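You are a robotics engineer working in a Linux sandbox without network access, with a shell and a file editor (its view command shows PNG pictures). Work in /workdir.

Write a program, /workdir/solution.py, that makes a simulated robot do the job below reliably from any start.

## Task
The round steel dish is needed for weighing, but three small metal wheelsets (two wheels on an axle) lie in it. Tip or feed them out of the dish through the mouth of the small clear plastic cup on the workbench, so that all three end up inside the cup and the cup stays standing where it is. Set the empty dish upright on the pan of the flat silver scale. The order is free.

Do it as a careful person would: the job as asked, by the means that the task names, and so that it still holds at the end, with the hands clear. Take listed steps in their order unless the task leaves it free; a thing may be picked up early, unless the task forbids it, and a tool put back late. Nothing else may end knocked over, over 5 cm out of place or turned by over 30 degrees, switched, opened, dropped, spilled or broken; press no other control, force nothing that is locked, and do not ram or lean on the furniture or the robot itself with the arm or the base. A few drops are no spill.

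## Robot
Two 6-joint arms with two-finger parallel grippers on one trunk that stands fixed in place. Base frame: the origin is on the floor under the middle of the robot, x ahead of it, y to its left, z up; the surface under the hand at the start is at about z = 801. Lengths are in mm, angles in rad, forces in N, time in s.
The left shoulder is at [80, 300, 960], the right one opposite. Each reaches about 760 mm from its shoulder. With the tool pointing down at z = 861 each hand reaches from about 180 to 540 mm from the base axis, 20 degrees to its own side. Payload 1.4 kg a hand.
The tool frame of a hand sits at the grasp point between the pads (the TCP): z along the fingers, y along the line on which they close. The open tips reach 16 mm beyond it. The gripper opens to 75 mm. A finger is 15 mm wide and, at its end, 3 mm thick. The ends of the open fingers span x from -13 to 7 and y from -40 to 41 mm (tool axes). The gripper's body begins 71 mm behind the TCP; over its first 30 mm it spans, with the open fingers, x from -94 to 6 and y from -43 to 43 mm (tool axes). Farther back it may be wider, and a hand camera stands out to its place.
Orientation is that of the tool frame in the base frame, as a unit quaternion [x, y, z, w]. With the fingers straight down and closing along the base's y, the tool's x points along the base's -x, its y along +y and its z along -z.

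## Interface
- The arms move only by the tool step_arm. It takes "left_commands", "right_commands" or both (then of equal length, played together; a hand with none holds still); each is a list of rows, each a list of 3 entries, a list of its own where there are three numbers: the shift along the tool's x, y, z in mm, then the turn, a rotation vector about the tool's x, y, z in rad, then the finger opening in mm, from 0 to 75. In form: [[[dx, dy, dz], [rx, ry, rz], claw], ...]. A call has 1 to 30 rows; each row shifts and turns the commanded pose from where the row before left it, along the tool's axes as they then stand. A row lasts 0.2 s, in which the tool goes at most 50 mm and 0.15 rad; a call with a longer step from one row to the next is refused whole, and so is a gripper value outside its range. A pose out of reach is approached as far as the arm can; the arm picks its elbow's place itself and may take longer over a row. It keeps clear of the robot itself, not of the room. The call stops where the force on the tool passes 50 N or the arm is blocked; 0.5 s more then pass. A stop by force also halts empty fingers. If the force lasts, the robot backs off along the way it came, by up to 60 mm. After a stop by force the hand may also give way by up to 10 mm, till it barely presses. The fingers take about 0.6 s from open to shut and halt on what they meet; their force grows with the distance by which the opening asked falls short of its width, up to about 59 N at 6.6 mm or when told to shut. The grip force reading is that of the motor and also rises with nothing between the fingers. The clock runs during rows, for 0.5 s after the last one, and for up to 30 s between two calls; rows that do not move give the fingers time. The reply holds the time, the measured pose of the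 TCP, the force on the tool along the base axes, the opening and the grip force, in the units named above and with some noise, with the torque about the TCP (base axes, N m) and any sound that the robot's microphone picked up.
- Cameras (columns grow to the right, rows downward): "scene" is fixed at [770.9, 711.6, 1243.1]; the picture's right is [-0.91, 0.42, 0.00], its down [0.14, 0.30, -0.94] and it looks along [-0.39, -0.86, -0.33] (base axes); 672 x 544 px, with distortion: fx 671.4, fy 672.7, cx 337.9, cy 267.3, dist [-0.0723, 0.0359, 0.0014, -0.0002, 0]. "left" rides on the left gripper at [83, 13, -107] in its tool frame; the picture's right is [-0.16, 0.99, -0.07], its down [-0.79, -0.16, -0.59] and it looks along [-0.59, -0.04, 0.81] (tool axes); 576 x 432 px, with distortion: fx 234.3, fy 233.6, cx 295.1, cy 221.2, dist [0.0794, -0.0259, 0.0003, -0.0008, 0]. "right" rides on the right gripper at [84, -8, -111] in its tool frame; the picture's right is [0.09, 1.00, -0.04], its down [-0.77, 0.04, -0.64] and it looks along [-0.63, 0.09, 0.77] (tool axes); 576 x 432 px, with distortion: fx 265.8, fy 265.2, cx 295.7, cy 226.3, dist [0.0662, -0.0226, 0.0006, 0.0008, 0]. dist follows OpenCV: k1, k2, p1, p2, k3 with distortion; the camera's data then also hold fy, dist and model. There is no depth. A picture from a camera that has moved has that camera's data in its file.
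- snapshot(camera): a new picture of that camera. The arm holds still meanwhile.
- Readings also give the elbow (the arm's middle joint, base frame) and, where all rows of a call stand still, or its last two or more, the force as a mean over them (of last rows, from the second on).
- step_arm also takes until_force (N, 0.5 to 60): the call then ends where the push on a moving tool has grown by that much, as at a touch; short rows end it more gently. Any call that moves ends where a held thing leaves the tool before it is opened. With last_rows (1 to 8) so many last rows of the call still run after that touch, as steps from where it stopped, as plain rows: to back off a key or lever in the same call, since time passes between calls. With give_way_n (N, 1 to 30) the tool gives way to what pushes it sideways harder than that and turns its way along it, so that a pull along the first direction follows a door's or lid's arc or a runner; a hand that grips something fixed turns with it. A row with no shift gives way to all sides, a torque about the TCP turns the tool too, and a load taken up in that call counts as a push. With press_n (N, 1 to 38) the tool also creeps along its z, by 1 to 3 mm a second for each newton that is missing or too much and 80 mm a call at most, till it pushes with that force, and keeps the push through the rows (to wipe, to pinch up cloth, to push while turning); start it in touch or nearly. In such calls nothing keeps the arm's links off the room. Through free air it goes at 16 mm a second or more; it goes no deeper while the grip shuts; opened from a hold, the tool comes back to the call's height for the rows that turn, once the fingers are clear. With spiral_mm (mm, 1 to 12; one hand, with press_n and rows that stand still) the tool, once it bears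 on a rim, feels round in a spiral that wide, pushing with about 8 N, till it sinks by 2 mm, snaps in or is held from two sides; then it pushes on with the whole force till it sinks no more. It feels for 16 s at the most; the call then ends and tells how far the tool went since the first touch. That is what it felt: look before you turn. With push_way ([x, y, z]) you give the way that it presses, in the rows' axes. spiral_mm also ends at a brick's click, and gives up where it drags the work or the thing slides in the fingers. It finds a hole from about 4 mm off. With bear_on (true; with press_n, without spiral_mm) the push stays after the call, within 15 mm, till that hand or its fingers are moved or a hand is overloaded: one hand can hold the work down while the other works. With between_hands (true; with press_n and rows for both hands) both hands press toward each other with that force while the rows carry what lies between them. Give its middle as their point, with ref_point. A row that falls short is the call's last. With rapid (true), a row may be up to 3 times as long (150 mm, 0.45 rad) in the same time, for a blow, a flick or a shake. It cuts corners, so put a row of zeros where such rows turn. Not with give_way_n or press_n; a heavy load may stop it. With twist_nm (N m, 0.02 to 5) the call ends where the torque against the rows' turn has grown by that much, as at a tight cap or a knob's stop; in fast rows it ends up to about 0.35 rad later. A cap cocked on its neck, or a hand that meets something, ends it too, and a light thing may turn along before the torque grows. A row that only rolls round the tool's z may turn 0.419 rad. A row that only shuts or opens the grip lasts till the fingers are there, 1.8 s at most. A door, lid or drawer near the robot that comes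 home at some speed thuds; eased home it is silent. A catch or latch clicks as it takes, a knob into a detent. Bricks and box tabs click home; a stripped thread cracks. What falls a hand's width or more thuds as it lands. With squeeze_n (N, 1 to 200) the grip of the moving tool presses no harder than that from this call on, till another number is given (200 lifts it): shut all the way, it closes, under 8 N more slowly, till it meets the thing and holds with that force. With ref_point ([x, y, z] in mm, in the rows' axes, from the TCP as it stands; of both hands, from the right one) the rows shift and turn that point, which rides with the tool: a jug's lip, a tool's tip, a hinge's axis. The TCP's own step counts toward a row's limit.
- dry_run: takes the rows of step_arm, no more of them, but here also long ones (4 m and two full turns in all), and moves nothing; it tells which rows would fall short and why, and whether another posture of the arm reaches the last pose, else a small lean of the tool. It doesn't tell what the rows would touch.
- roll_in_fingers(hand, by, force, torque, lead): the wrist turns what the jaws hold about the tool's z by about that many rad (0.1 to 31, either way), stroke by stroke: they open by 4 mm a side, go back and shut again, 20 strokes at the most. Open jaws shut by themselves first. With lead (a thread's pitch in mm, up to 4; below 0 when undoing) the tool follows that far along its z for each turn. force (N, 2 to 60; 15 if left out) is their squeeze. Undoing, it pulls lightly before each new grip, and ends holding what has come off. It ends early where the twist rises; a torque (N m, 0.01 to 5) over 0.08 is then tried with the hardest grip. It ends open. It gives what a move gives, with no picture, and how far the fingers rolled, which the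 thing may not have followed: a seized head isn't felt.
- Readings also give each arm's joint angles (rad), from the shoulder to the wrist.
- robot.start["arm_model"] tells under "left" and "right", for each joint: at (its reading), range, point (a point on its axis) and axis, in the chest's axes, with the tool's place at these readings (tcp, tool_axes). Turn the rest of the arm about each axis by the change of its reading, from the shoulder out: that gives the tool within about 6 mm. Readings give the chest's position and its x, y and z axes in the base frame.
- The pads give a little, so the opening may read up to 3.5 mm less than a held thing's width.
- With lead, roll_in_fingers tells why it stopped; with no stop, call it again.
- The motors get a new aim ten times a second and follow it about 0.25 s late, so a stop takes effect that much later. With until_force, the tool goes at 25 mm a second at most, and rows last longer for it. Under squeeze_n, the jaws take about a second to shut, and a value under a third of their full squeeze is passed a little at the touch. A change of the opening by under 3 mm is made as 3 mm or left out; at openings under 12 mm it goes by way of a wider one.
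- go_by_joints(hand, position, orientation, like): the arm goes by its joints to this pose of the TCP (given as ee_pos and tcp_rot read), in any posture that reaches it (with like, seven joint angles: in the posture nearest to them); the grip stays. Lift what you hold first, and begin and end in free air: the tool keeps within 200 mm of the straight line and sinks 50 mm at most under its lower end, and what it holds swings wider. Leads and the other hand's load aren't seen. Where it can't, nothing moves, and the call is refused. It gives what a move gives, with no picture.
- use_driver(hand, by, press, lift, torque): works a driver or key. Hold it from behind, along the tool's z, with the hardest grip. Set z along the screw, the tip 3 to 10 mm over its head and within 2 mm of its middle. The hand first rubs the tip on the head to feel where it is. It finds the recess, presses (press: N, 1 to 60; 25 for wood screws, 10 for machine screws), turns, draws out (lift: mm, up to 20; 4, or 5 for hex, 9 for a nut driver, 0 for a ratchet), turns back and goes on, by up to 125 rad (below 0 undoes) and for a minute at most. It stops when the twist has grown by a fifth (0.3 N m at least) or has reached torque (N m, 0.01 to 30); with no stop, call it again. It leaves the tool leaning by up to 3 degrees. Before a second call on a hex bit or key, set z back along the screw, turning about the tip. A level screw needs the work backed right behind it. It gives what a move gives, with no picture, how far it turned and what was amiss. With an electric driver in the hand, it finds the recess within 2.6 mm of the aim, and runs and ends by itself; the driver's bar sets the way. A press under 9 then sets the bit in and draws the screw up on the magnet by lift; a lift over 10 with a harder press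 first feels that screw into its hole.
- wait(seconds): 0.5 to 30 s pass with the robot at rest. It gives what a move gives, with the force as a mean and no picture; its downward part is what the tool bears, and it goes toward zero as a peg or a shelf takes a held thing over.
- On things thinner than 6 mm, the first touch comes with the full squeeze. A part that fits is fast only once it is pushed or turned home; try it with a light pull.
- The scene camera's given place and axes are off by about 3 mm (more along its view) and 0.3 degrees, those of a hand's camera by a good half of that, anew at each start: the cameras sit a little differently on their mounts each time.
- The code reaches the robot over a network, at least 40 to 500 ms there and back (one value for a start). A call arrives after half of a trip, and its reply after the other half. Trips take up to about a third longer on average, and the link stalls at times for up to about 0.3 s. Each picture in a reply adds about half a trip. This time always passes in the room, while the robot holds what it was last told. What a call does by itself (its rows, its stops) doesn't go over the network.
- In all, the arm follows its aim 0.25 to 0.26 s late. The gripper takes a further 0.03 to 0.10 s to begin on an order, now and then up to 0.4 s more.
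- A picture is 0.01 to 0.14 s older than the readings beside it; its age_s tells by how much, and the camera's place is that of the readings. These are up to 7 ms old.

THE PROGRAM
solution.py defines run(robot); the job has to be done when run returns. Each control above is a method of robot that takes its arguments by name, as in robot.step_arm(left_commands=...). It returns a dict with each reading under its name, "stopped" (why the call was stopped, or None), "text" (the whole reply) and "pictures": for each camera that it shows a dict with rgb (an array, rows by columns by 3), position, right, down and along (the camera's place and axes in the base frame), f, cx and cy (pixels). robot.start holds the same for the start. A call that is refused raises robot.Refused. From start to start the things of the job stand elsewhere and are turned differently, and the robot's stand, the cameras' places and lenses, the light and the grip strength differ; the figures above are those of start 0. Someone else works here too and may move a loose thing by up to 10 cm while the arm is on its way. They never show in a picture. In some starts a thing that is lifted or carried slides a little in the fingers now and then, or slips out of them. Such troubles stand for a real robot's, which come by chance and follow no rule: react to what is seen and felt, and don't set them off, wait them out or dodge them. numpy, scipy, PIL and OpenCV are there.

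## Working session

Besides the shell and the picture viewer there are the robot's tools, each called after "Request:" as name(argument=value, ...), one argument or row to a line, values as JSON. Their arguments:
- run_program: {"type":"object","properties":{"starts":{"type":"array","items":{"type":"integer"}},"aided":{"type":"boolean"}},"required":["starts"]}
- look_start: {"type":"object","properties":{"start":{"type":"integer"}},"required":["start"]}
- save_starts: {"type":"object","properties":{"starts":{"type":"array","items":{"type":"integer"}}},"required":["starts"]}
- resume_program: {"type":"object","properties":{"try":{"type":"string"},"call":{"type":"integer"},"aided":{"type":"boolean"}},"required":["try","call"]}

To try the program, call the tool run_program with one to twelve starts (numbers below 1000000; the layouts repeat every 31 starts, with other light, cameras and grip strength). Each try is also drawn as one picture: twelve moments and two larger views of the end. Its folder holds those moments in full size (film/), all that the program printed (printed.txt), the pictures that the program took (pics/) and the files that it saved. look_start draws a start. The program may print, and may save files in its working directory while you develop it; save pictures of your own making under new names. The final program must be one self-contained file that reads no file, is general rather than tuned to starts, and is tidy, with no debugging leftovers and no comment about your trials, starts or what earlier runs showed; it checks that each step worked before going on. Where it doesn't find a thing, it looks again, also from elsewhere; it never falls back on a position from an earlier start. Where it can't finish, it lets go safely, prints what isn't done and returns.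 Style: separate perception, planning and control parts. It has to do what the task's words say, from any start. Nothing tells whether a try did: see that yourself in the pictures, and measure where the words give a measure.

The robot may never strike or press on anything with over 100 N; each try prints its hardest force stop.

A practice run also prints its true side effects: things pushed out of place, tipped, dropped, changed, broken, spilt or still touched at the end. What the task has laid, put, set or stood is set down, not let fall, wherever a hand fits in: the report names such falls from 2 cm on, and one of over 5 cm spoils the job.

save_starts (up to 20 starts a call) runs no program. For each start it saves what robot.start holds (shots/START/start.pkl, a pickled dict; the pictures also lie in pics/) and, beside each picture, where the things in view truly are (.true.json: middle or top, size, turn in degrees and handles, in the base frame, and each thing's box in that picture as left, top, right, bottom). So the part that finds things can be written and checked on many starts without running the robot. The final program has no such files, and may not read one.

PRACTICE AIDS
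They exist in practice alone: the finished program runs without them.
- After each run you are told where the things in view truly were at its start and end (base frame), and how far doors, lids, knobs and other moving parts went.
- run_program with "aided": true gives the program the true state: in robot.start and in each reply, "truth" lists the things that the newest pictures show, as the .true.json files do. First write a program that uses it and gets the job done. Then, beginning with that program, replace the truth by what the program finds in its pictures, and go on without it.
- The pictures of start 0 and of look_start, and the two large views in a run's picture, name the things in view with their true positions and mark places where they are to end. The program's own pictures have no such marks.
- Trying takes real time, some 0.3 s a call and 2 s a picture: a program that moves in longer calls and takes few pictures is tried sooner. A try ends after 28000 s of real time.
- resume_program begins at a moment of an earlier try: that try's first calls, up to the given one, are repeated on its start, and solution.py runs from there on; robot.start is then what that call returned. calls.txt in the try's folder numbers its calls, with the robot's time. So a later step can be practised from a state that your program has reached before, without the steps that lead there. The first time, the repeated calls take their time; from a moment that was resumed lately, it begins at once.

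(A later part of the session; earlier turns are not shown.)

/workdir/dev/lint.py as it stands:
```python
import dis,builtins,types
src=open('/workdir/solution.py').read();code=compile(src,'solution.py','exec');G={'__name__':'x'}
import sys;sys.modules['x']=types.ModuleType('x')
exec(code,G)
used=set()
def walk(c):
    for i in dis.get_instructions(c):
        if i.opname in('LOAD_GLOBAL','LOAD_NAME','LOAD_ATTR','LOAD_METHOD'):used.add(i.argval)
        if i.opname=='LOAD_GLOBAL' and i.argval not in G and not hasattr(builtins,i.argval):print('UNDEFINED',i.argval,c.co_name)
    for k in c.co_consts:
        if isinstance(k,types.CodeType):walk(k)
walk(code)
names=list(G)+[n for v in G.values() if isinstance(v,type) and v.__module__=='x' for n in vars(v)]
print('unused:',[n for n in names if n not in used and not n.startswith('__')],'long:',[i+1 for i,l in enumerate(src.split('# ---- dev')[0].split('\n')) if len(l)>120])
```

Request:
run_program(
  starts=[2001,2002,2003,2004,2005,2006,2007,2008,2009,2010,2011,2012],
)

```text
start 2001: the program ran to its end; ended at 224 s after 161 calls; force stops 0; side effects: none; picture: runs/023_start2001/film.png
truly, at the start (base frame, mm): spare wheelset middle [484.0, 154.0, 841.0], turned -96.0 degrees; mixing cup middle [359.0, -99.0, 847.0], turned 74.0 degrees; spare wheelset middle [477.0, 97.0, 841.0], turned -96.0 degrees; spare wheelset middle [439.0, 130.0, 841.0], turned -96.0 degrees; steel parts dish middle [465.0, 127.0, 842.0], turned -96.0 degrees; kitchen scale pan top [441.0, -299.0, 839.0], turned -80.0 degrees; kitchen scale middle [423.0, -302.0, 830.0], turned -80.0 degrees; kitchen scale tare button middle [345.0, -374.0, 840.0], slid to -0.0 (shut 0.0, open 2.0); soldering iron cord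 middle [708.0, -274.0, 825.0]; sound decoder middle [745.0, 423.0, 883.0], turned -77.0 degrees; soldering iron middle [761.0, -162.0, 859.0], turned 0.0 degrees; motor flywheel middle [745.0, 425.0, 866.0], turned to 0.0 degrees (shut 0.0, open 360.0); locomotive chassis middle [746.0, 420.0, 862.0], turned -77.0 degrees; wire harness middle [737.0, 467.0, 899.0], turned to -0.0 degrees (shut -100.0, open 0.0); harness socket middle [736.0, 473.0, 913.0], turned to -25.0 degrees (shut -25.0, open 90.0); front truck middle [730.0, 490.0, 848.0], turned to -0.0 degrees (shut 0.0, open 4.0)
truly, at the end (base frame, mm): spare wheelset middle [356.0, -109.0, 836.0], turned -109.0 degrees; mixing cup middle [360.0, -101.0, 847.0], turned 74.0 degrees; spare wheelset middle [369.0, -97.0, 836.0], turned -135.0 degrees; spare wheelset middle [361.0, -98.0, 836.0], turned -65.0 degrees; steel parts dish middle [444.0, -303.0, 861.0], turned -146.0 degrees; kitchen scale pan top [441.0, -299.0, 839.0], turned -80.0 degrees; kitchen scale tare button middle [345.0, -374.0, 840.0], slid to -0.0 (shut 0.0, open 2.0); kitchen scale middle [423.0, -302.0, 830.0], turned -80.0 degrees
truly, parts that move: kitchen scale tare button slides from 0 (shut) to 2 (open) mm: -0 at the start, -0 to -0 on the way, -0 at the end; motor flywheel turns from 0 (shut) to 360 (open) degrees: 0 at the start, 0 to 0 on the way, 0 at the end; wire harness turns from -100 (shut) to 0 (open) degrees: -0 at the start, -0 to -0 on the way, -0 at the end; harness socket turns from -25 (shut) to 90 (open) degrees: -25 at the start, -25 to -25 on the way, -25 at the end; front truck turns from 0 (shut) to 4 (open) degrees: -0 at the start, -0 to -0 on the way, -0 at the end; rear coupler turns from 0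 (shut) to 18 (open) degrees: 0 at the start, 0 to 0 on the way, 0 at the end; rear truck turns from 0 (shut) to 4 (open) degrees: 0 at the start, 0 to 0 on the way, 0 at the end; rear truck trailing wheelset turns from 0 (shut) to 360 (open) degrees: 0 at the start, 0 to 0 on the way, 0 at the end

start 2002: the program ran to its end; ended at 261 s after 147 calls; force stops 0; side effects: none; picture: runs/023_start2002/film.png
truly, at the start (base frame, mm): spare wheelset middle [518.0, 183.0, 855.0], turned -74.0 degrees; mixing cup middle [450.0, -4.0, 861.0], turned -14.0 degrees; spare wheelset middle [534.0, 126.0, 855.0], turned -74.0 degrees; spare wheelset middle [485.0, 143.0, 855.0], turned -74.0 degrees; steel parts dish middle [511.0, 150.0, 857.0], turned -74.0 degrees; kitchen scale pan top [471.0, -267.0, 854.0], turned -89.0 degrees; kitchen scale tare button middle [363.0, -328.0, 855.0], slid to -0.0 (shut 0.0, open 2.0); kitchen scale middle [452.0, -268.0, 844.0], turned -89.0 degrees; soldering iron cord middle [738.0, -255.0, 839.0]; soldering iron middle [805.0, -149.0, 874.0], turned -3.0 degrees; rear truck middle [832.0, 376.0, 863.0], turned to 0.0 degrees (shut 0.0, open 4.0); roller stand middle [834.0, 363.0, 844.0], turned -80.0 degrees; roller stand middle [828.0, 395.0, 844.0], turned -80.0 degrees; soldering iron stand middle [823.0, -150.0, 860.0], turned -93.0 degrees; sound decoder middle [819.0, 446.0, 898.0], turned -80.0 degrees; motor flywheel middle [818.0, 448.0, 881.0], turned to 0.0 degrees (shut 0.0, open 360.0)
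truly, at the end (base frame, mm): spare wheelset middle [449.0, -10.0, 845.0], turned -98.0 degrees; mixing cup middle [451.0, -5.0, 861.0], turned -15.0 degrees; spare wheelset middle [453.0, -1.0, 845.0], turned -85.0 degrees; spare wheelset middle [444.0, -12.0, 849.0], turned -146.0 degrees; steel parts dish middle [475.0, -269.0, 876.0], turned -116.0 degrees; kitchen scale pan top [471.0, -267.0, 854.0], turned -89.0 degrees; kitchen scale tare button middle [363.0, -328.0, 855.0], slid to -0.0 (shut 0.0, open 2.0); kitchen scale middle [452.0, -268.0, 844.0], turned -89.0 degrees
truly, parts that move: kitchen scale tare button slides from 0 (shut) to 2 (open) mm: -0 at the start, -0 to -0 on the way, -0 at the end; rear truck turns from 0 (shut) to 4 (open) degrees: 0 at the start, 0 to 0 on the way, 0 at the end; motor flywheel turns from 0 (shut) to 360 (open) degrees: 0 at the start, 0 to 0 on the way, 0 at the end; rear coupler turns from 0 (shut) to 18 (open) degrees: 0 at the start, 0 to 0 on the way, 0 at the end; top pedestal drawer slides from 0 (shut) to 482 (open) mm: 0 at the start, 0 to 0 on the way, 0 at the end; wire harness turns from -100 (shut) to 0 (open) degrees: -0 at the start, -0 to -0 on the way, -0 at the end

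start 2003: the program ran to its end; ended at 259 s after 144 calls; force stops 0; side effects: none; picture: runs/023_start2003/film.png
truly, at the start (base frame, mm): spare wheelset middle [429.0, 263.0, 815.0], turned -78.0 degrees; mixing cup middle [407.0, 44.0, 821.0], turned 34.0 degrees; spare wheelset middle [441.0, 207.0, 815.0], turned -78.0 degrees; spare wheelset middle [395.0, 227.0, 815.0], turned -78.0 degrees; steel parts dish middle [420.0, 232.0, 817.0], turned -78.0 degrees; kitchen scale pan top [471.0, -204.0, 814.0], turned -94.0 degrees; kitchen scale tare button middle [361.0, -254.0, 815.0], slid to -0.0 (shut 0.0, open 2.0); kitchen scale middle [453.0, -203.0, 805.0], turned -94.0 degrees; steel probe middle [612.0, 493.0, 798.0], turned -91.0 degrees; soldering iron cord middle [707.0, -185.0, 800.0]; sound decoder middle [687.0, 535.0, 857.0], turned -72.0 degrees; motor flywheel middle [687.0, 538.0, 841.0], turned to 0.0 degrees (shut 0.0, open 360.0); locomotive chassis middle [688.0, 533.0, 836.0], turned -72.0 degrees; wire harness middle [675.0, 579.0, 873.0], turned to -0.0 degrees (shut -100.0, open 0.0); harness socket middle [674.0, 584.0, 886.0], turned to -25.0 degrees (shut -25.0, open 90.0); roller stand middle [672.0, 583.0, 805.0], turned -72.0 degrees
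truly, at the end (base frame, mm): spare wheelset middle [403.0, 37.0, 805.0], turned 47.0 degrees; mixing cup middle [409.0, 44.0, 821.0], turned 35.0 degrees; spare wheelset middle [409.0, 48.0, 805.0], turned -170.0 degrees; spare wheelset middle [417.0, 45.0, 805.0], turned 7.0 degrees; steel parts dish middle [482.0, -206.0, 835.0], turned -125.0 degrees; kitchen scale pan top [471.0, -204.0, 814.0], turned -94.0 degrees; kitchen scale tare button middle [361.0, -254.0, 815.0], slid to -0.0 (shut 0.0, open 2.0); kitchen scale middle [453.0, -203.0, 805.0], turned -94.0 degrees; steel probe middle [612.0, 493.0, 798.0], turned -91.0 degrees
truly, parts that move: kitchen scale tare button slides from 0 (shut) to 2 (open) mm: -0 at the start, -0 to -0 on the way, -0 at the end; motor flywheel turns from 0 (shut) to 360 (open) degrees: 0 at the start, 0 to 0 on the way, 0 at the end; wire harness turns from -100 (shut) to 0 (open) degrees: -0 at the start, -0 to -0 on the way, -0 at the end; harness socket turns from -25 (shut) to 90 (open) degrees: -25 at the start, -25 to -25 on the way, -25 at the end; rear truck turns from 0 (shut) to 4 (open) degrees: 0 at the start, 0 to 0 on the way, 0 at the end; rear coupler turns from 0 (shut) to 18 (open) degrees: 0 at the start, 0 to 0 on the way, 0 at the end; front truck turns from 0 (shut) to 4 (open) degrees: -0 at the start, -0 to -0 on the way, -0 at the end; second stand right roller turns from 0 (shut) to 360 (open) degrees: -0.3 at the start, -0.3 to -0.3 on the way, -0.3 at the end

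start 2004: the program ran to its end; ended at 320 s after 186 calls; force stops 0; side effects: none; picture: runs/023_start2004/film.png
truly, at the start (base frame, mm): spare wheelset middle [524.0, 213.0, 865.0], turned -73.0 degrees; mixing cup middle [482.0, -29.0, 871.0], turned -176.0 degrees; spare wheelset middle [541.0, 156.0, 865.0], turned -73.0 degrees; spare wheelset middle [492.0, 172.0, 865.0], turned -73.0 degrees; steel parts dish middle [517.0, 180.0, 866.0], turned -73.0 degrees; kitchen scale pan top [493.0, -244.0, 863.0], turned -100.0 degrees; kitchen scale tare button middle [372.0, -281.0, 864.0], slid to -0.0 (shut 0.0, open 2.0); kitchen scale middle [474.0, -240.0, 854.0], turned -100.0 degrees; soldering iron cord middle [754.0, -248.0, 848.0]; steel probe middle [729.0, 503.0, 847.0], turned -87.0 degrees; rear truck middle [819.0, 415.0, 872.0], turned to 0.0 degrees (shut 0.0, open 4.0); soldering iron middle [817.0, -117.0, 884.0], turned -1.0 degrees; roller stand middle [814.0, 434.0, 854.0], turned -77.0 degrees; sound decoder middle [803.0, 485.0, 908.0], turned -77.0 degrees; locomotive chassis middle [803.0, 482.0, 887.0], turned -77.0 degrees; motor flywheel middle [802.0, 487.0, 891.0], turned to 0.0 degrees (shut 0.0, open 360.0)
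truly, at the end (base frame, mm): mixing cup middle [484.0, -31.0, 871.0], turned -175.0 degrees; spare wheelset middle [483.0, -30.0, 855.0], turned 162.0 degrees; spare wheelset middle [486.0, -24.0, 856.0], turned -24.0 degrees; steel parts dish middle [500.0, -241.0, 886.0], turned -118.0 degrees; kitchen scale pan top [493.0, -244.0, 863.0], turned -100.0 degrees; kitchen scale tare button middle [373.0, -282.0, 864.0], slid to -0.0 (shut 0.0, open 2.0); kitchen scale middle [474.0, -240.0, 854.0], turned -100.0 degrees
truly, parts that move: kitchen scale tare button slides from 0 (shut) to 2 (open) mm: -0 at the start, -0 to -0 on the way, -0 at the end; rear truck turns from 0 (shut) to 4 (open) degrees: 0 at the start, 0 to 0 on the way, 0 at the end; motor flywheel turns from 0 (shut) to 360 (open) degrees: 0 at the start, 0 to 0 on the way, 0 at the end; rear coupler turns from 0 (shut) to 18 (open) degrees: -0 at the start, -0 to -0 on the way, -0 at the end; top pedestal drawer slides from 0 (shut) to 487 (open) mm: 0 at the start, 0 to 0 on the way, 0 at the end; orange motor lead turns from 0 (shut) to 40 (open) degrees: 0 at the start, 0 to 0 on the way, 0 at the end; wire harness turns from -100 (shut) to 0 (open) degrees: -0 at the start, -0 to -0 on the way, -0 at the end; harness socket turns from -25 (shut) to 90 (open) degrees: -25 at the start, -25 to -25 on the way, -25 at the end

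start 2005: the program ran to its end; ended at 251 s after 145 calls; force stops 0; side effects: none; picture: runs/023_start2005/film.png
truly, at the start (base frame, mm): spare wheelset middle [517.0, 245.0, 750.0], turned -96.0 degrees; mixing cup middle [437.0, 0.0, 755.0], turned -127.0 degrees; spare wheelset middle [511.0, 193.0, 750.0], turned -96.0 degrees; spare wheelset middle [477.0, 223.0, 750.0], turned -96.0 degrees; steel parts dish middle [500.0, 220.0, 751.0], turned -96.0 degrees; kitchen scale pan top [537.0, -176.0, 748.0], turned -96.0 degrees; kitchen scale tare button middle [435.0, -217.0, 749.0], slid to -0.0 (shut 0.0, open 2.0); kitchen scale middle [520.0, -175.0, 740.0], turned -96.0 degrees
truly, at the end (base frame, mm): spare wheelset middle [440.0, 0.0, 740.0], turned 82.0 degrees; mixing cup middle [435.0, 0.0, 755.0], turned -127.0 degrees; spare wheelset middle [429.0, -3.0, 743.0], turned 150.0 degrees; spare wheelset middle [428.0, 3.0, 740.0], turned -22.0 degrees; steel parts dish middle [545.0, -177.0, 768.0], turned -126.0 degrees; kitchen scale pan top [537.0, -176.0, 748.0], turned -96.0 degrees; kitchen scale tare button middle [435.0, -217.0, 749.0], slid to -0.0 (shut 0.0, open 2.0); kitchen scale middle [520.0, -175.0, 740.0], turned -96.0 degrees
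truly, parts that move: kitchen scale tare button slides from 0 (shut) to 2 (open) mm: -0 at the start, -0 to -0 on the way, -0 at the end; rear truck turns from 0 (shut) to 4 (open) degrees: 0 at the start, 0 to 0 on the way, 0 at the end; motor flywheel turns from 0 (shut) to 360 (open) degrees: 0 at the start, 0 to 0 on the way, 0 at the end; harness socket turns from -25 (shut) to 90 (open) degrees: -25 at the start, -25 to -25 on the way, -25 at the end; wire harness turns from -100 (shut) to 0 (open) degrees: -0 at the start, -0 to -0 on the way, -0 at the end; top pedestal drawer slides from 0 (shut) to 423 (open) mm: 0 at the start, 0 to 0 on the way, 0 at the end; rear truck trailing wheelset turns from 0 (shut) to 360 (open) degrees: 0 at the start, 0 to 0 on the way, 0 at the end; orange motor lead turns from 0 (shut) to 40 (open) degrees: 0 at the start, 0 to 0 on the way, 0 at the end

start 2006: the program ran to its end; ended at 245 s after 148 calls; force stops 0; side effects: none; picture: runs/023_start2006/film.png
truly, at the start (base frame, mm): spare wheelset middle [528.0, 189.0, 832.0], turned -100.0 degrees; mixing cup middle [388.0, -41.0, 838.0], turned -57.0 degrees; spare wheelset middle [518.0, 132.0, 832.0], turned -100.0 degrees; spare wheelset middle [482.0, 168.0, 832.0], turned -100.0 degrees; steel parts dish middle [508.0, 163.0, 834.0], turned -100.0 degrees; kitchen scale pan top [503.0, -261.0, 831.0], turned -79.0 degrees; kitchen scale tare button middle [407.0, -337.0, 832.0], slid to -0.0 (shut 0.0, open 2.0); kitchen scale middle [485.0, -265.0, 821.0], turned -79.0 degrees; soldering iron cord middle [743.0, -240.0, 816.0]; sound decoder middle [771.0, 463.0, 874.0], turned -75.0 degrees; motor flywheel middle [770.0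, 465.0, 858.0], turned to 0.0 degrees (shut 0.0, open 360.0); roller stand middle [793.0, 382.0, 821.0], turned -75.0 degrees; locomotive chassis middle [772.0, 460.0, 853.0], turned -75.0 degrees; wire harness middle [761.0, 508.0, 890.0], turned to -0.0 degrees (shut -100.0, open 0.0); harness socket middle [760.0, 513.0, 904.0], turned to -25.0 degrees (shut -25.0, open 90.0); front truck middle [753.0, 530.0, 840.0], turned to -0.0 degrees (shut 0.0, open 4.0)
truly, at the end (base frame, mm): spare wheelset middle [392.0, -50.0, 822.0], turned -140.0 degrees; mixing cup middle [392.0, -44.0, 838.0], turned -56.0 degrees; spare wheelset middle [393.0, -44.0, 827.0], turned -132.0 degrees; spare wheelset middle [391.0, -38.0, 822.0], turned -114.0 degrees; steel parts dish middle [513.0, -263.0, 852.0], turned -139.0 degrees; kitchen scale pan top [503.0, -261.0, 831.0], turned -79.0 degrees; kitchen scale tare button middle [407.0, -337.0, 832.0], slid to -0.0 (shut 0.0, open 2.0); kitchen scale middle [485.0, -265.0, 821.0], turned -79.0 degrees
truly, parts that move: kitchen scale tare button slides from 0 (shut) to 2 (open) mm: -0 at the start, -0 to -0 on the way, -0 at the end; motor flywheel turns from 0 (shut) to 360 (open) degrees: 0 at the start, 0 to 0 on the way, 0 at the end; wire harness turns from -100 (shut) to 0 (open) degrees: -0 at the start, -0 to -0 on the way, -0 at the end; harness socket turns from -25 (shut) to 90 (open) degrees: -25 at the start, -25 to -25 on the way, -25 at the end; front truck turns from 0 (shut) to 4 (open) degrees: -0 at the start, -0 to -0 on the way, -0 at the end; rear coupler turns from 0 (shut) to 18 (open) degrees: -0 at the start, -0 to -0 on the way, -0 at the end; rear truck turns from 0 (shut) to 4 (open) degrees: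 0 at the start, 0 to 0 on the way, 0 at the end; rear truck trailing wheelset turns from 0 (shut) to 360 (open) degrees: 0 at the start, 0 to 0 on the way, 0 at the end

start 2007: the program ran to its end; ended at 199 s after 142 calls; force stops 0; side effects: none; picture: runs/023_start2007/film.png
truly, at the start (base frame, mm): spare wheelset middle [468.0, 202.0, 760.0], turned -77.0 degrees; mixing cup middle [455.0, 17.0, 766.0], turned -28.0 degrees; spare wheelset middle [479.0, 150.0, 760.0], turned -77.0 degrees; spare wheelset middle [436.0, 168.0, 760.0], turned -77.0 degrees; steel parts dish middle [460.0, 173.0, 762.0], turned -77.0 degrees; kitchen scale pan top [479.0, -234.0, 759.0], turned -92.0 degrees; kitchen scale tare button middle [379.0, -282.0, 760.0], slid to -0.0 (shut 0.0, open 2.0); kitchen scale middle [462.0, -233.0, 750.0], turned -92.0 degrees
truly, at the end (base frame, mm): spare wheelset middle [462.0, 21.0, 751.0], turned -122.0 degrees; mixing cup middle [458.0, 14.0, 766.0], turned -28.0 degrees; spare wheelset middle [455.0, 15.0, 751.0], turned -103.0 degrees; spare wheelset middle [465.0, 7.0, 755.0], turned 58.0 degrees; steel parts dish middle [488.0, -236.0, 779.0], turned -116.0 degrees; kitchen scale pan top [479.0, -234.0, 759.0], turned -92.0 degrees; kitchen scale tare button middle [379.0, -282.0, 760.0], slid to -0.0 (shut 0.0, open 2.0); kitchen scale middle [462.0, -233.0, 750.0], turned -92.0 degrees
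truly, parts that move: kitchen scale tare button slides from 0 (shut) to 2 (open) mm: -0 at the start, -0 to -0 on the way, -0 at the end; rear truck turns from 0 (shut) to 4 (open) degrees: 0 at the start, 0 to 0 on the way, 0 at the end; motor flywheel turns from 0 (shut) to 360 (open) degrees: 0 at the start, 0 to 0 on the way, 0 at the end; rear coupler turns from 0 (shut) to 18 (open) degrees: 0 at the start, 0 to 0 on the way, 0 at the end; top pedestal drawer slides from 0 (shut) to 431 (open) mm: 0 at the start, 0 to 0 on the way, 0 at the end; wire harness turns from -100 (shut) to 0 (open) degrees: -0 at the start, -0 to -0 on the way, -0 at the end; harness socket turns from -25 (shut) to 90 (open) degrees: -25 at the start, -25 to -25 on the way, -25 at the end; front truck turns from 0 (shut) to 4 (open) degrees: -0 at the start, -0 to -0 on the way, -0 at the end

start 2008: the program ran to its end; ended at 238 s after 144 calls; force stops 0; side effects: none; picture: runs/023_start2008/film.png
truly, at the start (base frame, mm): spare wheelset middle [502.0, 215.0, 820.0], turned -83.0 degrees; mixing cup middle [420.0, -23.0, 825.0], turned -5.0 degrees; spare wheelset middle [508.0, 158.0, 820.0], turned -83.0 degrees; spare wheelset middle [464.0, 182.0, 820.0], turned -83.0 degrees; steel parts dish middle [490.0, 185.0, 821.0], turned -83.0 degrees; kitchen scale pan top [444.0, -251.0, 818.0], turned -113.0 degrees; kitchen scale middle [427.0, -244.0, 809.0], turned -113.0 degrees; kitchen scale tare button middle [324.0, -262.0, 819.0], slid to -0.0 (shut 0.0, open 2.0); soldering iron cord middle [697.0, -230.0, 804.0]; soldering iron middle [768.0, -126.0, 838.0], turned -4.0 degrees; locomotive chassis middle [785.0, 448.0, 841.0],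 turned -80.0 degrees; soldering iron stand middle [786.0, -126.0, 824.0], turned -94.0 degrees; wire harness middle [779.0, 495.0, 877.0], turned to -0.0 degrees (shut -100.0, open 0.0); harness socket middle [778.0, 501.0, 891.0], turned to -25.0 degrees (shut -25.0, open 90.0)
truly, at the end (base frame, mm): spare wheelset middle [429.0, -30.0, 809.0], turned -44.0 degrees; mixing cup middle [422.0, -24.0, 825.0], turned -5.0 degrees; spare wheelset middle [423.0, -22.0, 815.0], turned -144.0 degrees; spare wheelset middle [417.0, -22.0, 809.0], turned -129.0 degrees; steel parts dish middle [457.0, -254.0, 840.0], turned -129.0 degrees; kitchen scale pan top [444.0, -251.0, 818.0], turned -113.0 degrees; kitchen scale tare button middle [324.0, -262.0, 819.0], slid to -0.0 (shut 0.0, open 2.0); kitchen scale middle [427.0, -244.0, 809.0], turned -113.0 degrees
truly, parts that move: kitchen scale tare button slides from 0 (shut) to 2 (open) mm: -0 at the start, -0 to -0 on the way, -0 at the end; wire harness turns from -100 (shut) to 0 (open) degrees: -0 at the start, -0 to -0 on the way, -0 at the end; harness socket turns from -25 (shut) to 90 (open) degrees: -25 at the start, -25 to -25 on the way, -25 at the end; motor flywheel turns from 0 (shut) to 360 (open) degrees: 0 at the start, 0 to 0 on the way, 0 at the end; rear truck turns from 0 (shut) to 4 (open) degrees: 0 at the start, 0 to 0 on the way, 0 at the end; orange motor lead turns from 0 (shut) to 40 (open) degrees: 0 at the start, 0 to 0 on the way, 0 at the end; front truck turns from 0 (shut) to 4 (open) degrees: -0 at the start, -0 to -0 on the way, -0 at the end; second stand right roller turns from 0 (shut) to 360 (open) degrees: -0.3 at the start, -0.3 to -0.3 on the way, -0.3 at the end

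start 2009: the program ran to its end; ended at 238 s after 158 calls; force stops 0; side effects: none; picture: runs/023_start2009/film.png
truly, at the start (base frame, mm): spare wheelset middle [450.0, 214.0, 747.0], turned -79.0 degrees; mixing cup middle [368.0, 17.0, 752.0], turned 130.0 degrees; spare wheelset middle [460.0, 162.0, 747.0], turned -79.0 degrees; spare wheelset middle [418.0, 181.0, 747.0], turned -79.0 degrees; steel parts dish middle [441.0, 186.0, 748.0], turned -79.0 degrees; kitchen scale pan top [478.0, -196.0, 745.0], turned -90.0 degrees; kitchen scale tare button middle [380.0, -248.0, 746.0], slid to -0.0 (shut 0.0, open 2.0); kitchen scale middle [461.0, -196.0, 737.0], turned -90.0 degrees; steel probe middle [612.0, 438.0, 731.0], turned -43.0 degrees
truly, at the end (base frame, mm): spare wheelset middle [361.0, 11.0, 737.0], turned -117.0 degrees; mixing cup middle [365.0, 18.0, 752.0], turned 127.0 degrees; spare wheelset middle [368.0, 25.0, 737.0], turned -116.0 degrees; spare wheelset middle [362.0, 21.0, 737.0], turned -116.0 degrees; steel parts dish middle [487.0, -199.0, 765.0], turned -122.0 degrees; kitchen scale pan top [478.0, -196.0, 745.0], turned -90.0 degrees; kitchen scale tare button middle [380.0, -248.0, 746.0], slid to -0.0 (shut 0.0, open 2.0); kitchen scale middle [461.0, -196.0, 737.0], turned -90.0 degrees
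truly, parts that move: kitchen scale tare button slides from 0 (shut) to 2 (open) mm: -0 at the start, -0 to -0 on the way, -0 at the end; rear truck turns from 0 (shut) to 4 (open) degrees: 0 at the start, 0 to 0 on the way, 0 at the end; motor flywheel turns from 0 (shut) to 360 (open) degrees: 0 at the start, 0 to 0 on the way, 0 at the end; top pedestal drawer slides from 0 (shut) to 429 (open) mm: 0 at the start, 0 to 0 on the way, 0 at the end; wire harness turns from -100 (shut) to 0 (open) degrees: -0 at the start, -0 to -0 on the way, -0 at the end; harness socket turns from -25 (shut) to 90 (open) degrees: -25 at the start, -25 to -25 on the way, -25 at the end; front truck turns from 0 (shut) to 4 (open) degrees: -0 at the start, -0 to -0 on the way, -0 at the end; second stand right roller turns from 0 (shut) to 360 (open) degrees: -0.3 at the start, -0.3 to -0.3 on the way, -0.3 at the end

start 2010: the program ran to its end; ended at 221 s after 139 calls; force stops 0; side effects: none; picture: runs/023_start2010/film.png
truly, at the start (base frame, mm): spare wheelset middle [498.0, 203.0, 822.0], turned -83.0 degrees; mixing cup middle [415.0, -85.0, 828.0], turned 37.0 degrees; spare wheelset middle [504.0, 146.0, 822.0], turned -83.0 degrees; spare wheelset middle [460.0, 170.0, 822.0], turned -83.0 degrees; steel parts dish middle [486.0, 173.0, 823.0], turned -83.0 degrees; kitchen scale pan top [504.0, -241.0, 820.0], turned -78.0 degrees; kitchen scale tare button middle [411.0, -318.0, 821.0], slid to -0.0 (shut 0.0, open 2.0); kitchen scale middle [486.0, -245.0, 811.0], turned -78.0 degrees; steel probe middle [679.0, 385.0, 804.0], turned -115.0 degrees; soldering iron cord middle [754.0, -258.0, 806.0]; motor flywheel middle [753.0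, 466.0, 847.0], turned to 0.0 degrees (shut 0.0, open 360.0); locomotive chassis middle [754.0, 461.0, 843.0], turned -73.0 degrees; roller stand middle [777.0, 385.0, 811.0], turned -73.0 degrees; wire harness middle [743.0, 507.0, 879.0], turned to -0.0 degrees (shut -100.0, open 0.0); harness socket middle [741.0, 513.0, 893.0], turned to -25.0 degrees (shut -25.0, open 90.0); front truck middle [734.0, 529.0, 829.0], turned to -0.0 degrees (shut 0.0, open 4.0)
truly, at the end (base frame, mm): spare wheelset middle [416.0, -80.0, 811.0], turned -66.0 degrees; mixing cup middle [419.0, -88.0, 828.0], turned 35.0 degrees; spare wheelset middle [429.0, -93.0, 817.0], turned -149.0 degrees; spare wheelset middle [422.0, -89.0, 811.0], turned 114.0 degrees; steel parts dish middle [512.0, -244.0, 842.0], turned -130.0 degrees; kitchen scale pan top [504.0, -241.0, 820.0], turned -78.0 degrees; kitchen scale tare button middle [411.0, -318.0, 821.0], slid to -0.0 (shut 0.0, open 2.0); kitchen scale middle [486.0, -245.0, 811.0], turned -78.0 degrees
truly, parts that move: kitchen scale tare button slides from 0 (shut) to 2 (open) mm: -0 at the start, -0 to -0 on the way, -0 at the end; motor flywheel turns from 0 (shut) to 360 (open) degrees: 0 at the start, 0 to 0 on the way, 0 at the end; wire harness turns from -100 (shut) to 0 (open) degrees: -0 at the start, -0 to -0 on the way, -0 at the end; harness socket turns from -25 (shut) to 90 (open) degrees: -25 at the start, -25 to -25 on the way, -25 at the end; front truck turns from 0 (shut) to 4 (open) degrees: -0 at the start, -0 to -0 on the way, -0 at the end; rear truck turns from 0 (shut) to 4 (open) degrees: 0 at the start, 0 to 0 on the way, 0 at the end; top pedestal drawer slides from 0 (shut) to 467 (open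) mm: 0 at the start, 0 to 0 on the way, 0 at the end; rear truck trailing wheelset turns from 0 (shut) to 360 (open) degrees: 0 at the start, 0 to 0 on the way, 0 at the end

start 2011: the program ran to its end; ended at 276 s after 145 calls; force stops 0; side effects: none; picture: runs/023_start2011/film.png
truly, at the start (base frame, mm): spare wheelset middle [461.0, 232.0, 863.0], turned -84.0 degrees; mixing cup middle [479.0, -46.0, 869.0], turned -164.0 degrees; spare wheelset middle [467.0, 173.0, 863.0], turned -84.0 degrees; spare wheelset middle [422.0, 198.0, 863.0], turned -84.0 degrees; steel parts dish middle [448.0, 201.0, 864.0], turned -84.0 degrees; kitchen scale pan top [453.0, -211.0, 861.0], turned -90.0 degrees; kitchen scale tare button middle [342.0, -271.0, 862.0], slid to -0.0 (shut 0.0, open 2.0); kitchen scale middle [434.0, -212.0, 851.0], turned -90.0 degrees; soldering iron cord middle [689.0, -211.0, 846.0]; steel probe middle [634.0, 499.0, 845.0], turned -34.0 degrees; soldering iron middle [754.0, -108.0, 882.0], turned 0.0 degrees; soldering iron stand middle [772.0, -107.0, 867.0], turned -90.0 degrees
truly, at the end (base frame, mm): spare wheelset middle [479.0, -54.0, 852.0], turned -114.0 degrees; mixing cup middle [482.0, -47.0, 869.0], turned -162.0 degrees; spare wheelset middle [478.0, -45.0, 852.0], turned -106.0 degrees; spare wheelset middle [486.0, -39.0, 852.0], turned -115.0 degrees; steel parts dish middle [462.0, -216.0, 883.0], turned -130.0 degrees; kitchen scale pan top [453.0, -211.0, 861.0], turned -90.0 degrees; kitchen scale tare button middle [342.0, -271.0, 862.0], slid to -0.0 (shut 0.0, open 2.0); kitchen scale middle [434.0, -212.0, 851.0], turned -90.0 degrees
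truly, parts that move: kitchen scale tare button slides from 0 (shut) to 2 (open) mm: -0 at the start, -0 to -0 on the way, -0 at the end; motor flywheel turns from 0 (shut) to 360 (open) degrees: 0 at the start, 0 to 0 on the way, 0 at the end; wire harness turns from -100 (shut) to 0 (open) degrees: -0 at the start, -0 to -0 on the way, -0 at the end; harness socket turns from -25 (shut) to 90 (open) degrees: -25 at the start, -25 to -25 on the way, -25 at the end; rear truck turns from 0 (shut) to 4 (open) degrees: 0 at the start, 0 to 0 on the way, 0 at the end; orange motor lead turns from 0 (shut) to 40 (open) degrees: 0 at the start, 0 to 0 on the way, 0 at the end; second stand right roller turns from 0 (shut) to 360 (open) degrees: 0.1 at the start, 0.1 to 0.1 on the way, 0.1 at the end; front truck trailing wheelset turns from 0 (shut) to 360 (open) degrees: -0 at the start, -0 to -0 on the way, -0 at the end

start 2012: the program ran to its end; ended at 237 s after 148 calls; force stops 0; side effects: none; picture: runs/023_start2012/film.png
truly, at the start (base frame, mm): spare wheelset middle [417.0, 238.0, 733.0], turned -79.0 degrees; mixing cup middle [360.0, 110.0, 738.0], turned -103.0 degrees; spare wheelset middle [427.0, 187.0, 733.0], turned -79.0 degrees; spare wheelset middle [385.0, 205.0, 733.0], turned -79.0 degrees; steel parts dish middle [408.0, 210.0, 734.0], turned -79.0 degrees; kitchen scale pan top [435.0, -137.0, 732.0], turned -75.0 degrees; kitchen scale middle [419.0, -141.0, 723.0], turned -75.0 degrees; kitchen scale tare button middle [354.0, -211.0, 733.0], slid to -0.0 (shut 0.0, open 2.0)
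truly, at the end (base frame, mm): spare wheelset middle [366.0, 106.0, 724.0], turned -114.0 degrees; mixing cup middle [362.0, 108.0, 738.0], turned -103.0 degrees; spare wheelset middle [362.0, 116.0, 724.0], turned -89.0 degrees; spare wheelset middle [358.0, 103.0, 724.0], turned -118.0 degrees; steel parts dish middle [442.0, -134.0, 751.0], turned -109.0 degrees; kitchen scale pan top [435.0, -137.0, 732.0], turned -75.0 degrees; kitchen scale tare button middle [354.0, -211.0, 733.0], slid to -0.0 (shut 0.0, open 2.0); kitchen scale middle [419.0, -141.0, 723.0], turned -75.0 degrees
truly, parts that move: kitchen scale tare button slides from 0 (shut) to 2 (open) mm: -0 at the start, -0 to -0 on the way, -0 at the end; rear truck turns from 0 (shut) to 4 (open) degrees: 0 at the start, 0 to 0 on the way, 0 at the end; motor flywheel turns from 0 (shut) to 360 (open) degrees: 0 at the start, 0 to 0 on the way, 0 at the end; rear coupler turns from 0 (shut) to 18 (open) degrees: 0 at the start, 0 to 0 on the way, 0 at the end; top pedestal drawer slides from 0 (shut) to 421 (open) mm: 0 at the start, 0 to 0 on the way, 0 at the end; wire harness turns from -100 (shut) to 0 (open) degrees: -0 at the start, -0 to -0 on the way, -0 at the end; harness socket turns from -25 (shut) to 90 (open) degrees: -25 at the start, -25 to -25 on the way, -25 at the end
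```

```bash
cd /workdir && python dev/sum.py 023; wc -l src/*.py; cat dev/build.sh; ls
```

```text
2001 : (z3 -9,-2) g10.4 (z4 -8,-1) g10.4 (z2 -7,-2) g10.4 carry {'dish': 0.75, 'cup': 0.58, 'scale': 0.52} 
2002 : (z3 -8,-2) g10.7 (z2 -7,-0) g10.7 (z2 -8,-1) g10.7 carry {'dish': 0.82, 'cup': 0.52, 'scale': 0.6} 
2003 : (z1 -6,-3) g10.2 (z2 -6,-0) g10.2 (z1 -6,-0) g10.2 carry {'dish': 0.86, 'cup': 0.49, 'scale': 0.73} 
2004 : (z3 -8,-3) g10.6 (z3 -8,-2) g10.6 (z3 -8,-2) g10.6 nocarry carry carry {'dish': 0.82, 'cup': 0.69, 'scale': 0.5} 
2005 : (z3 -8,-3) g9.1 (z-1 -5,-3) g8.6 (z-0 -5,0) g8.8 carry {'dish': 0.85, 'cup': 0.57, 'scale': 0.73} 
2006 : (z-1 -3,-1) g10.1 (z-0 -5,-0) g10.1 (z-1 -4,-2) g10.1 carry {'dish': 0.81, 'cup': 0.57, 'scale': 0.57} 
2007 : (z-1 -3,-2) g9.3 (z0 -5,-2) g9.0 (z-0 -2,-2) g9.0 carry {'dish': 0.85, 'cup': 0.65, 'scale': 0.66} 
2008 : (z-0 -7,-2) g10.4 (z-1 -4,-1) g10.4 (z-1 -4,-1) g10.4 carry {'dish': 0.86, 'cup': 0.64, 'scale': 0.72} 
2009 : (z-5 -8,-2) g9.2 (z-3 -1,-0) (z-0 -5,1) g9.2 (z-4 -5,-0) g9.2 carry {'dish': 0.88, 'cup': 0.65, 'scale': 0.68} 
2010 : (z1 ) g10.4 (z2 -4,-1) g10.4 (z1 -6,1) g10.4 carry {'dish': 0.85, 'cup': 0.52, 'scale': 0.75} 
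2011 : (z1 -7,-2) g10.4 (z1 -6,-0) g10.7 (z1 -7,-2) g10.7 carry {'dish': 0.76, 'cup': 0.68, 'scale': 0.72} 
2012 : (z2 -9,-2) g9.3 (z2 -9,1) g9.3 (z2 -7,-1) g9.3 carry {'dish': 0.87, 'cup': 0.7, 'scale': 0.51} 
   53 src/p0.py
  372 src/p1.py
   88 src/p2.py
  287 src/p3.py
  147 src/p4.py
  357 src/p5.py
 1304 total
#!/bin/sh
cd /workdir; cat src/p[0-9].py > solution.py
[ "$1" = final ] || cat dev/hook.py >> solution.py
python dev/lint.py
dev
pics
runs
shots
solution.py
src
src_v1
start0
```

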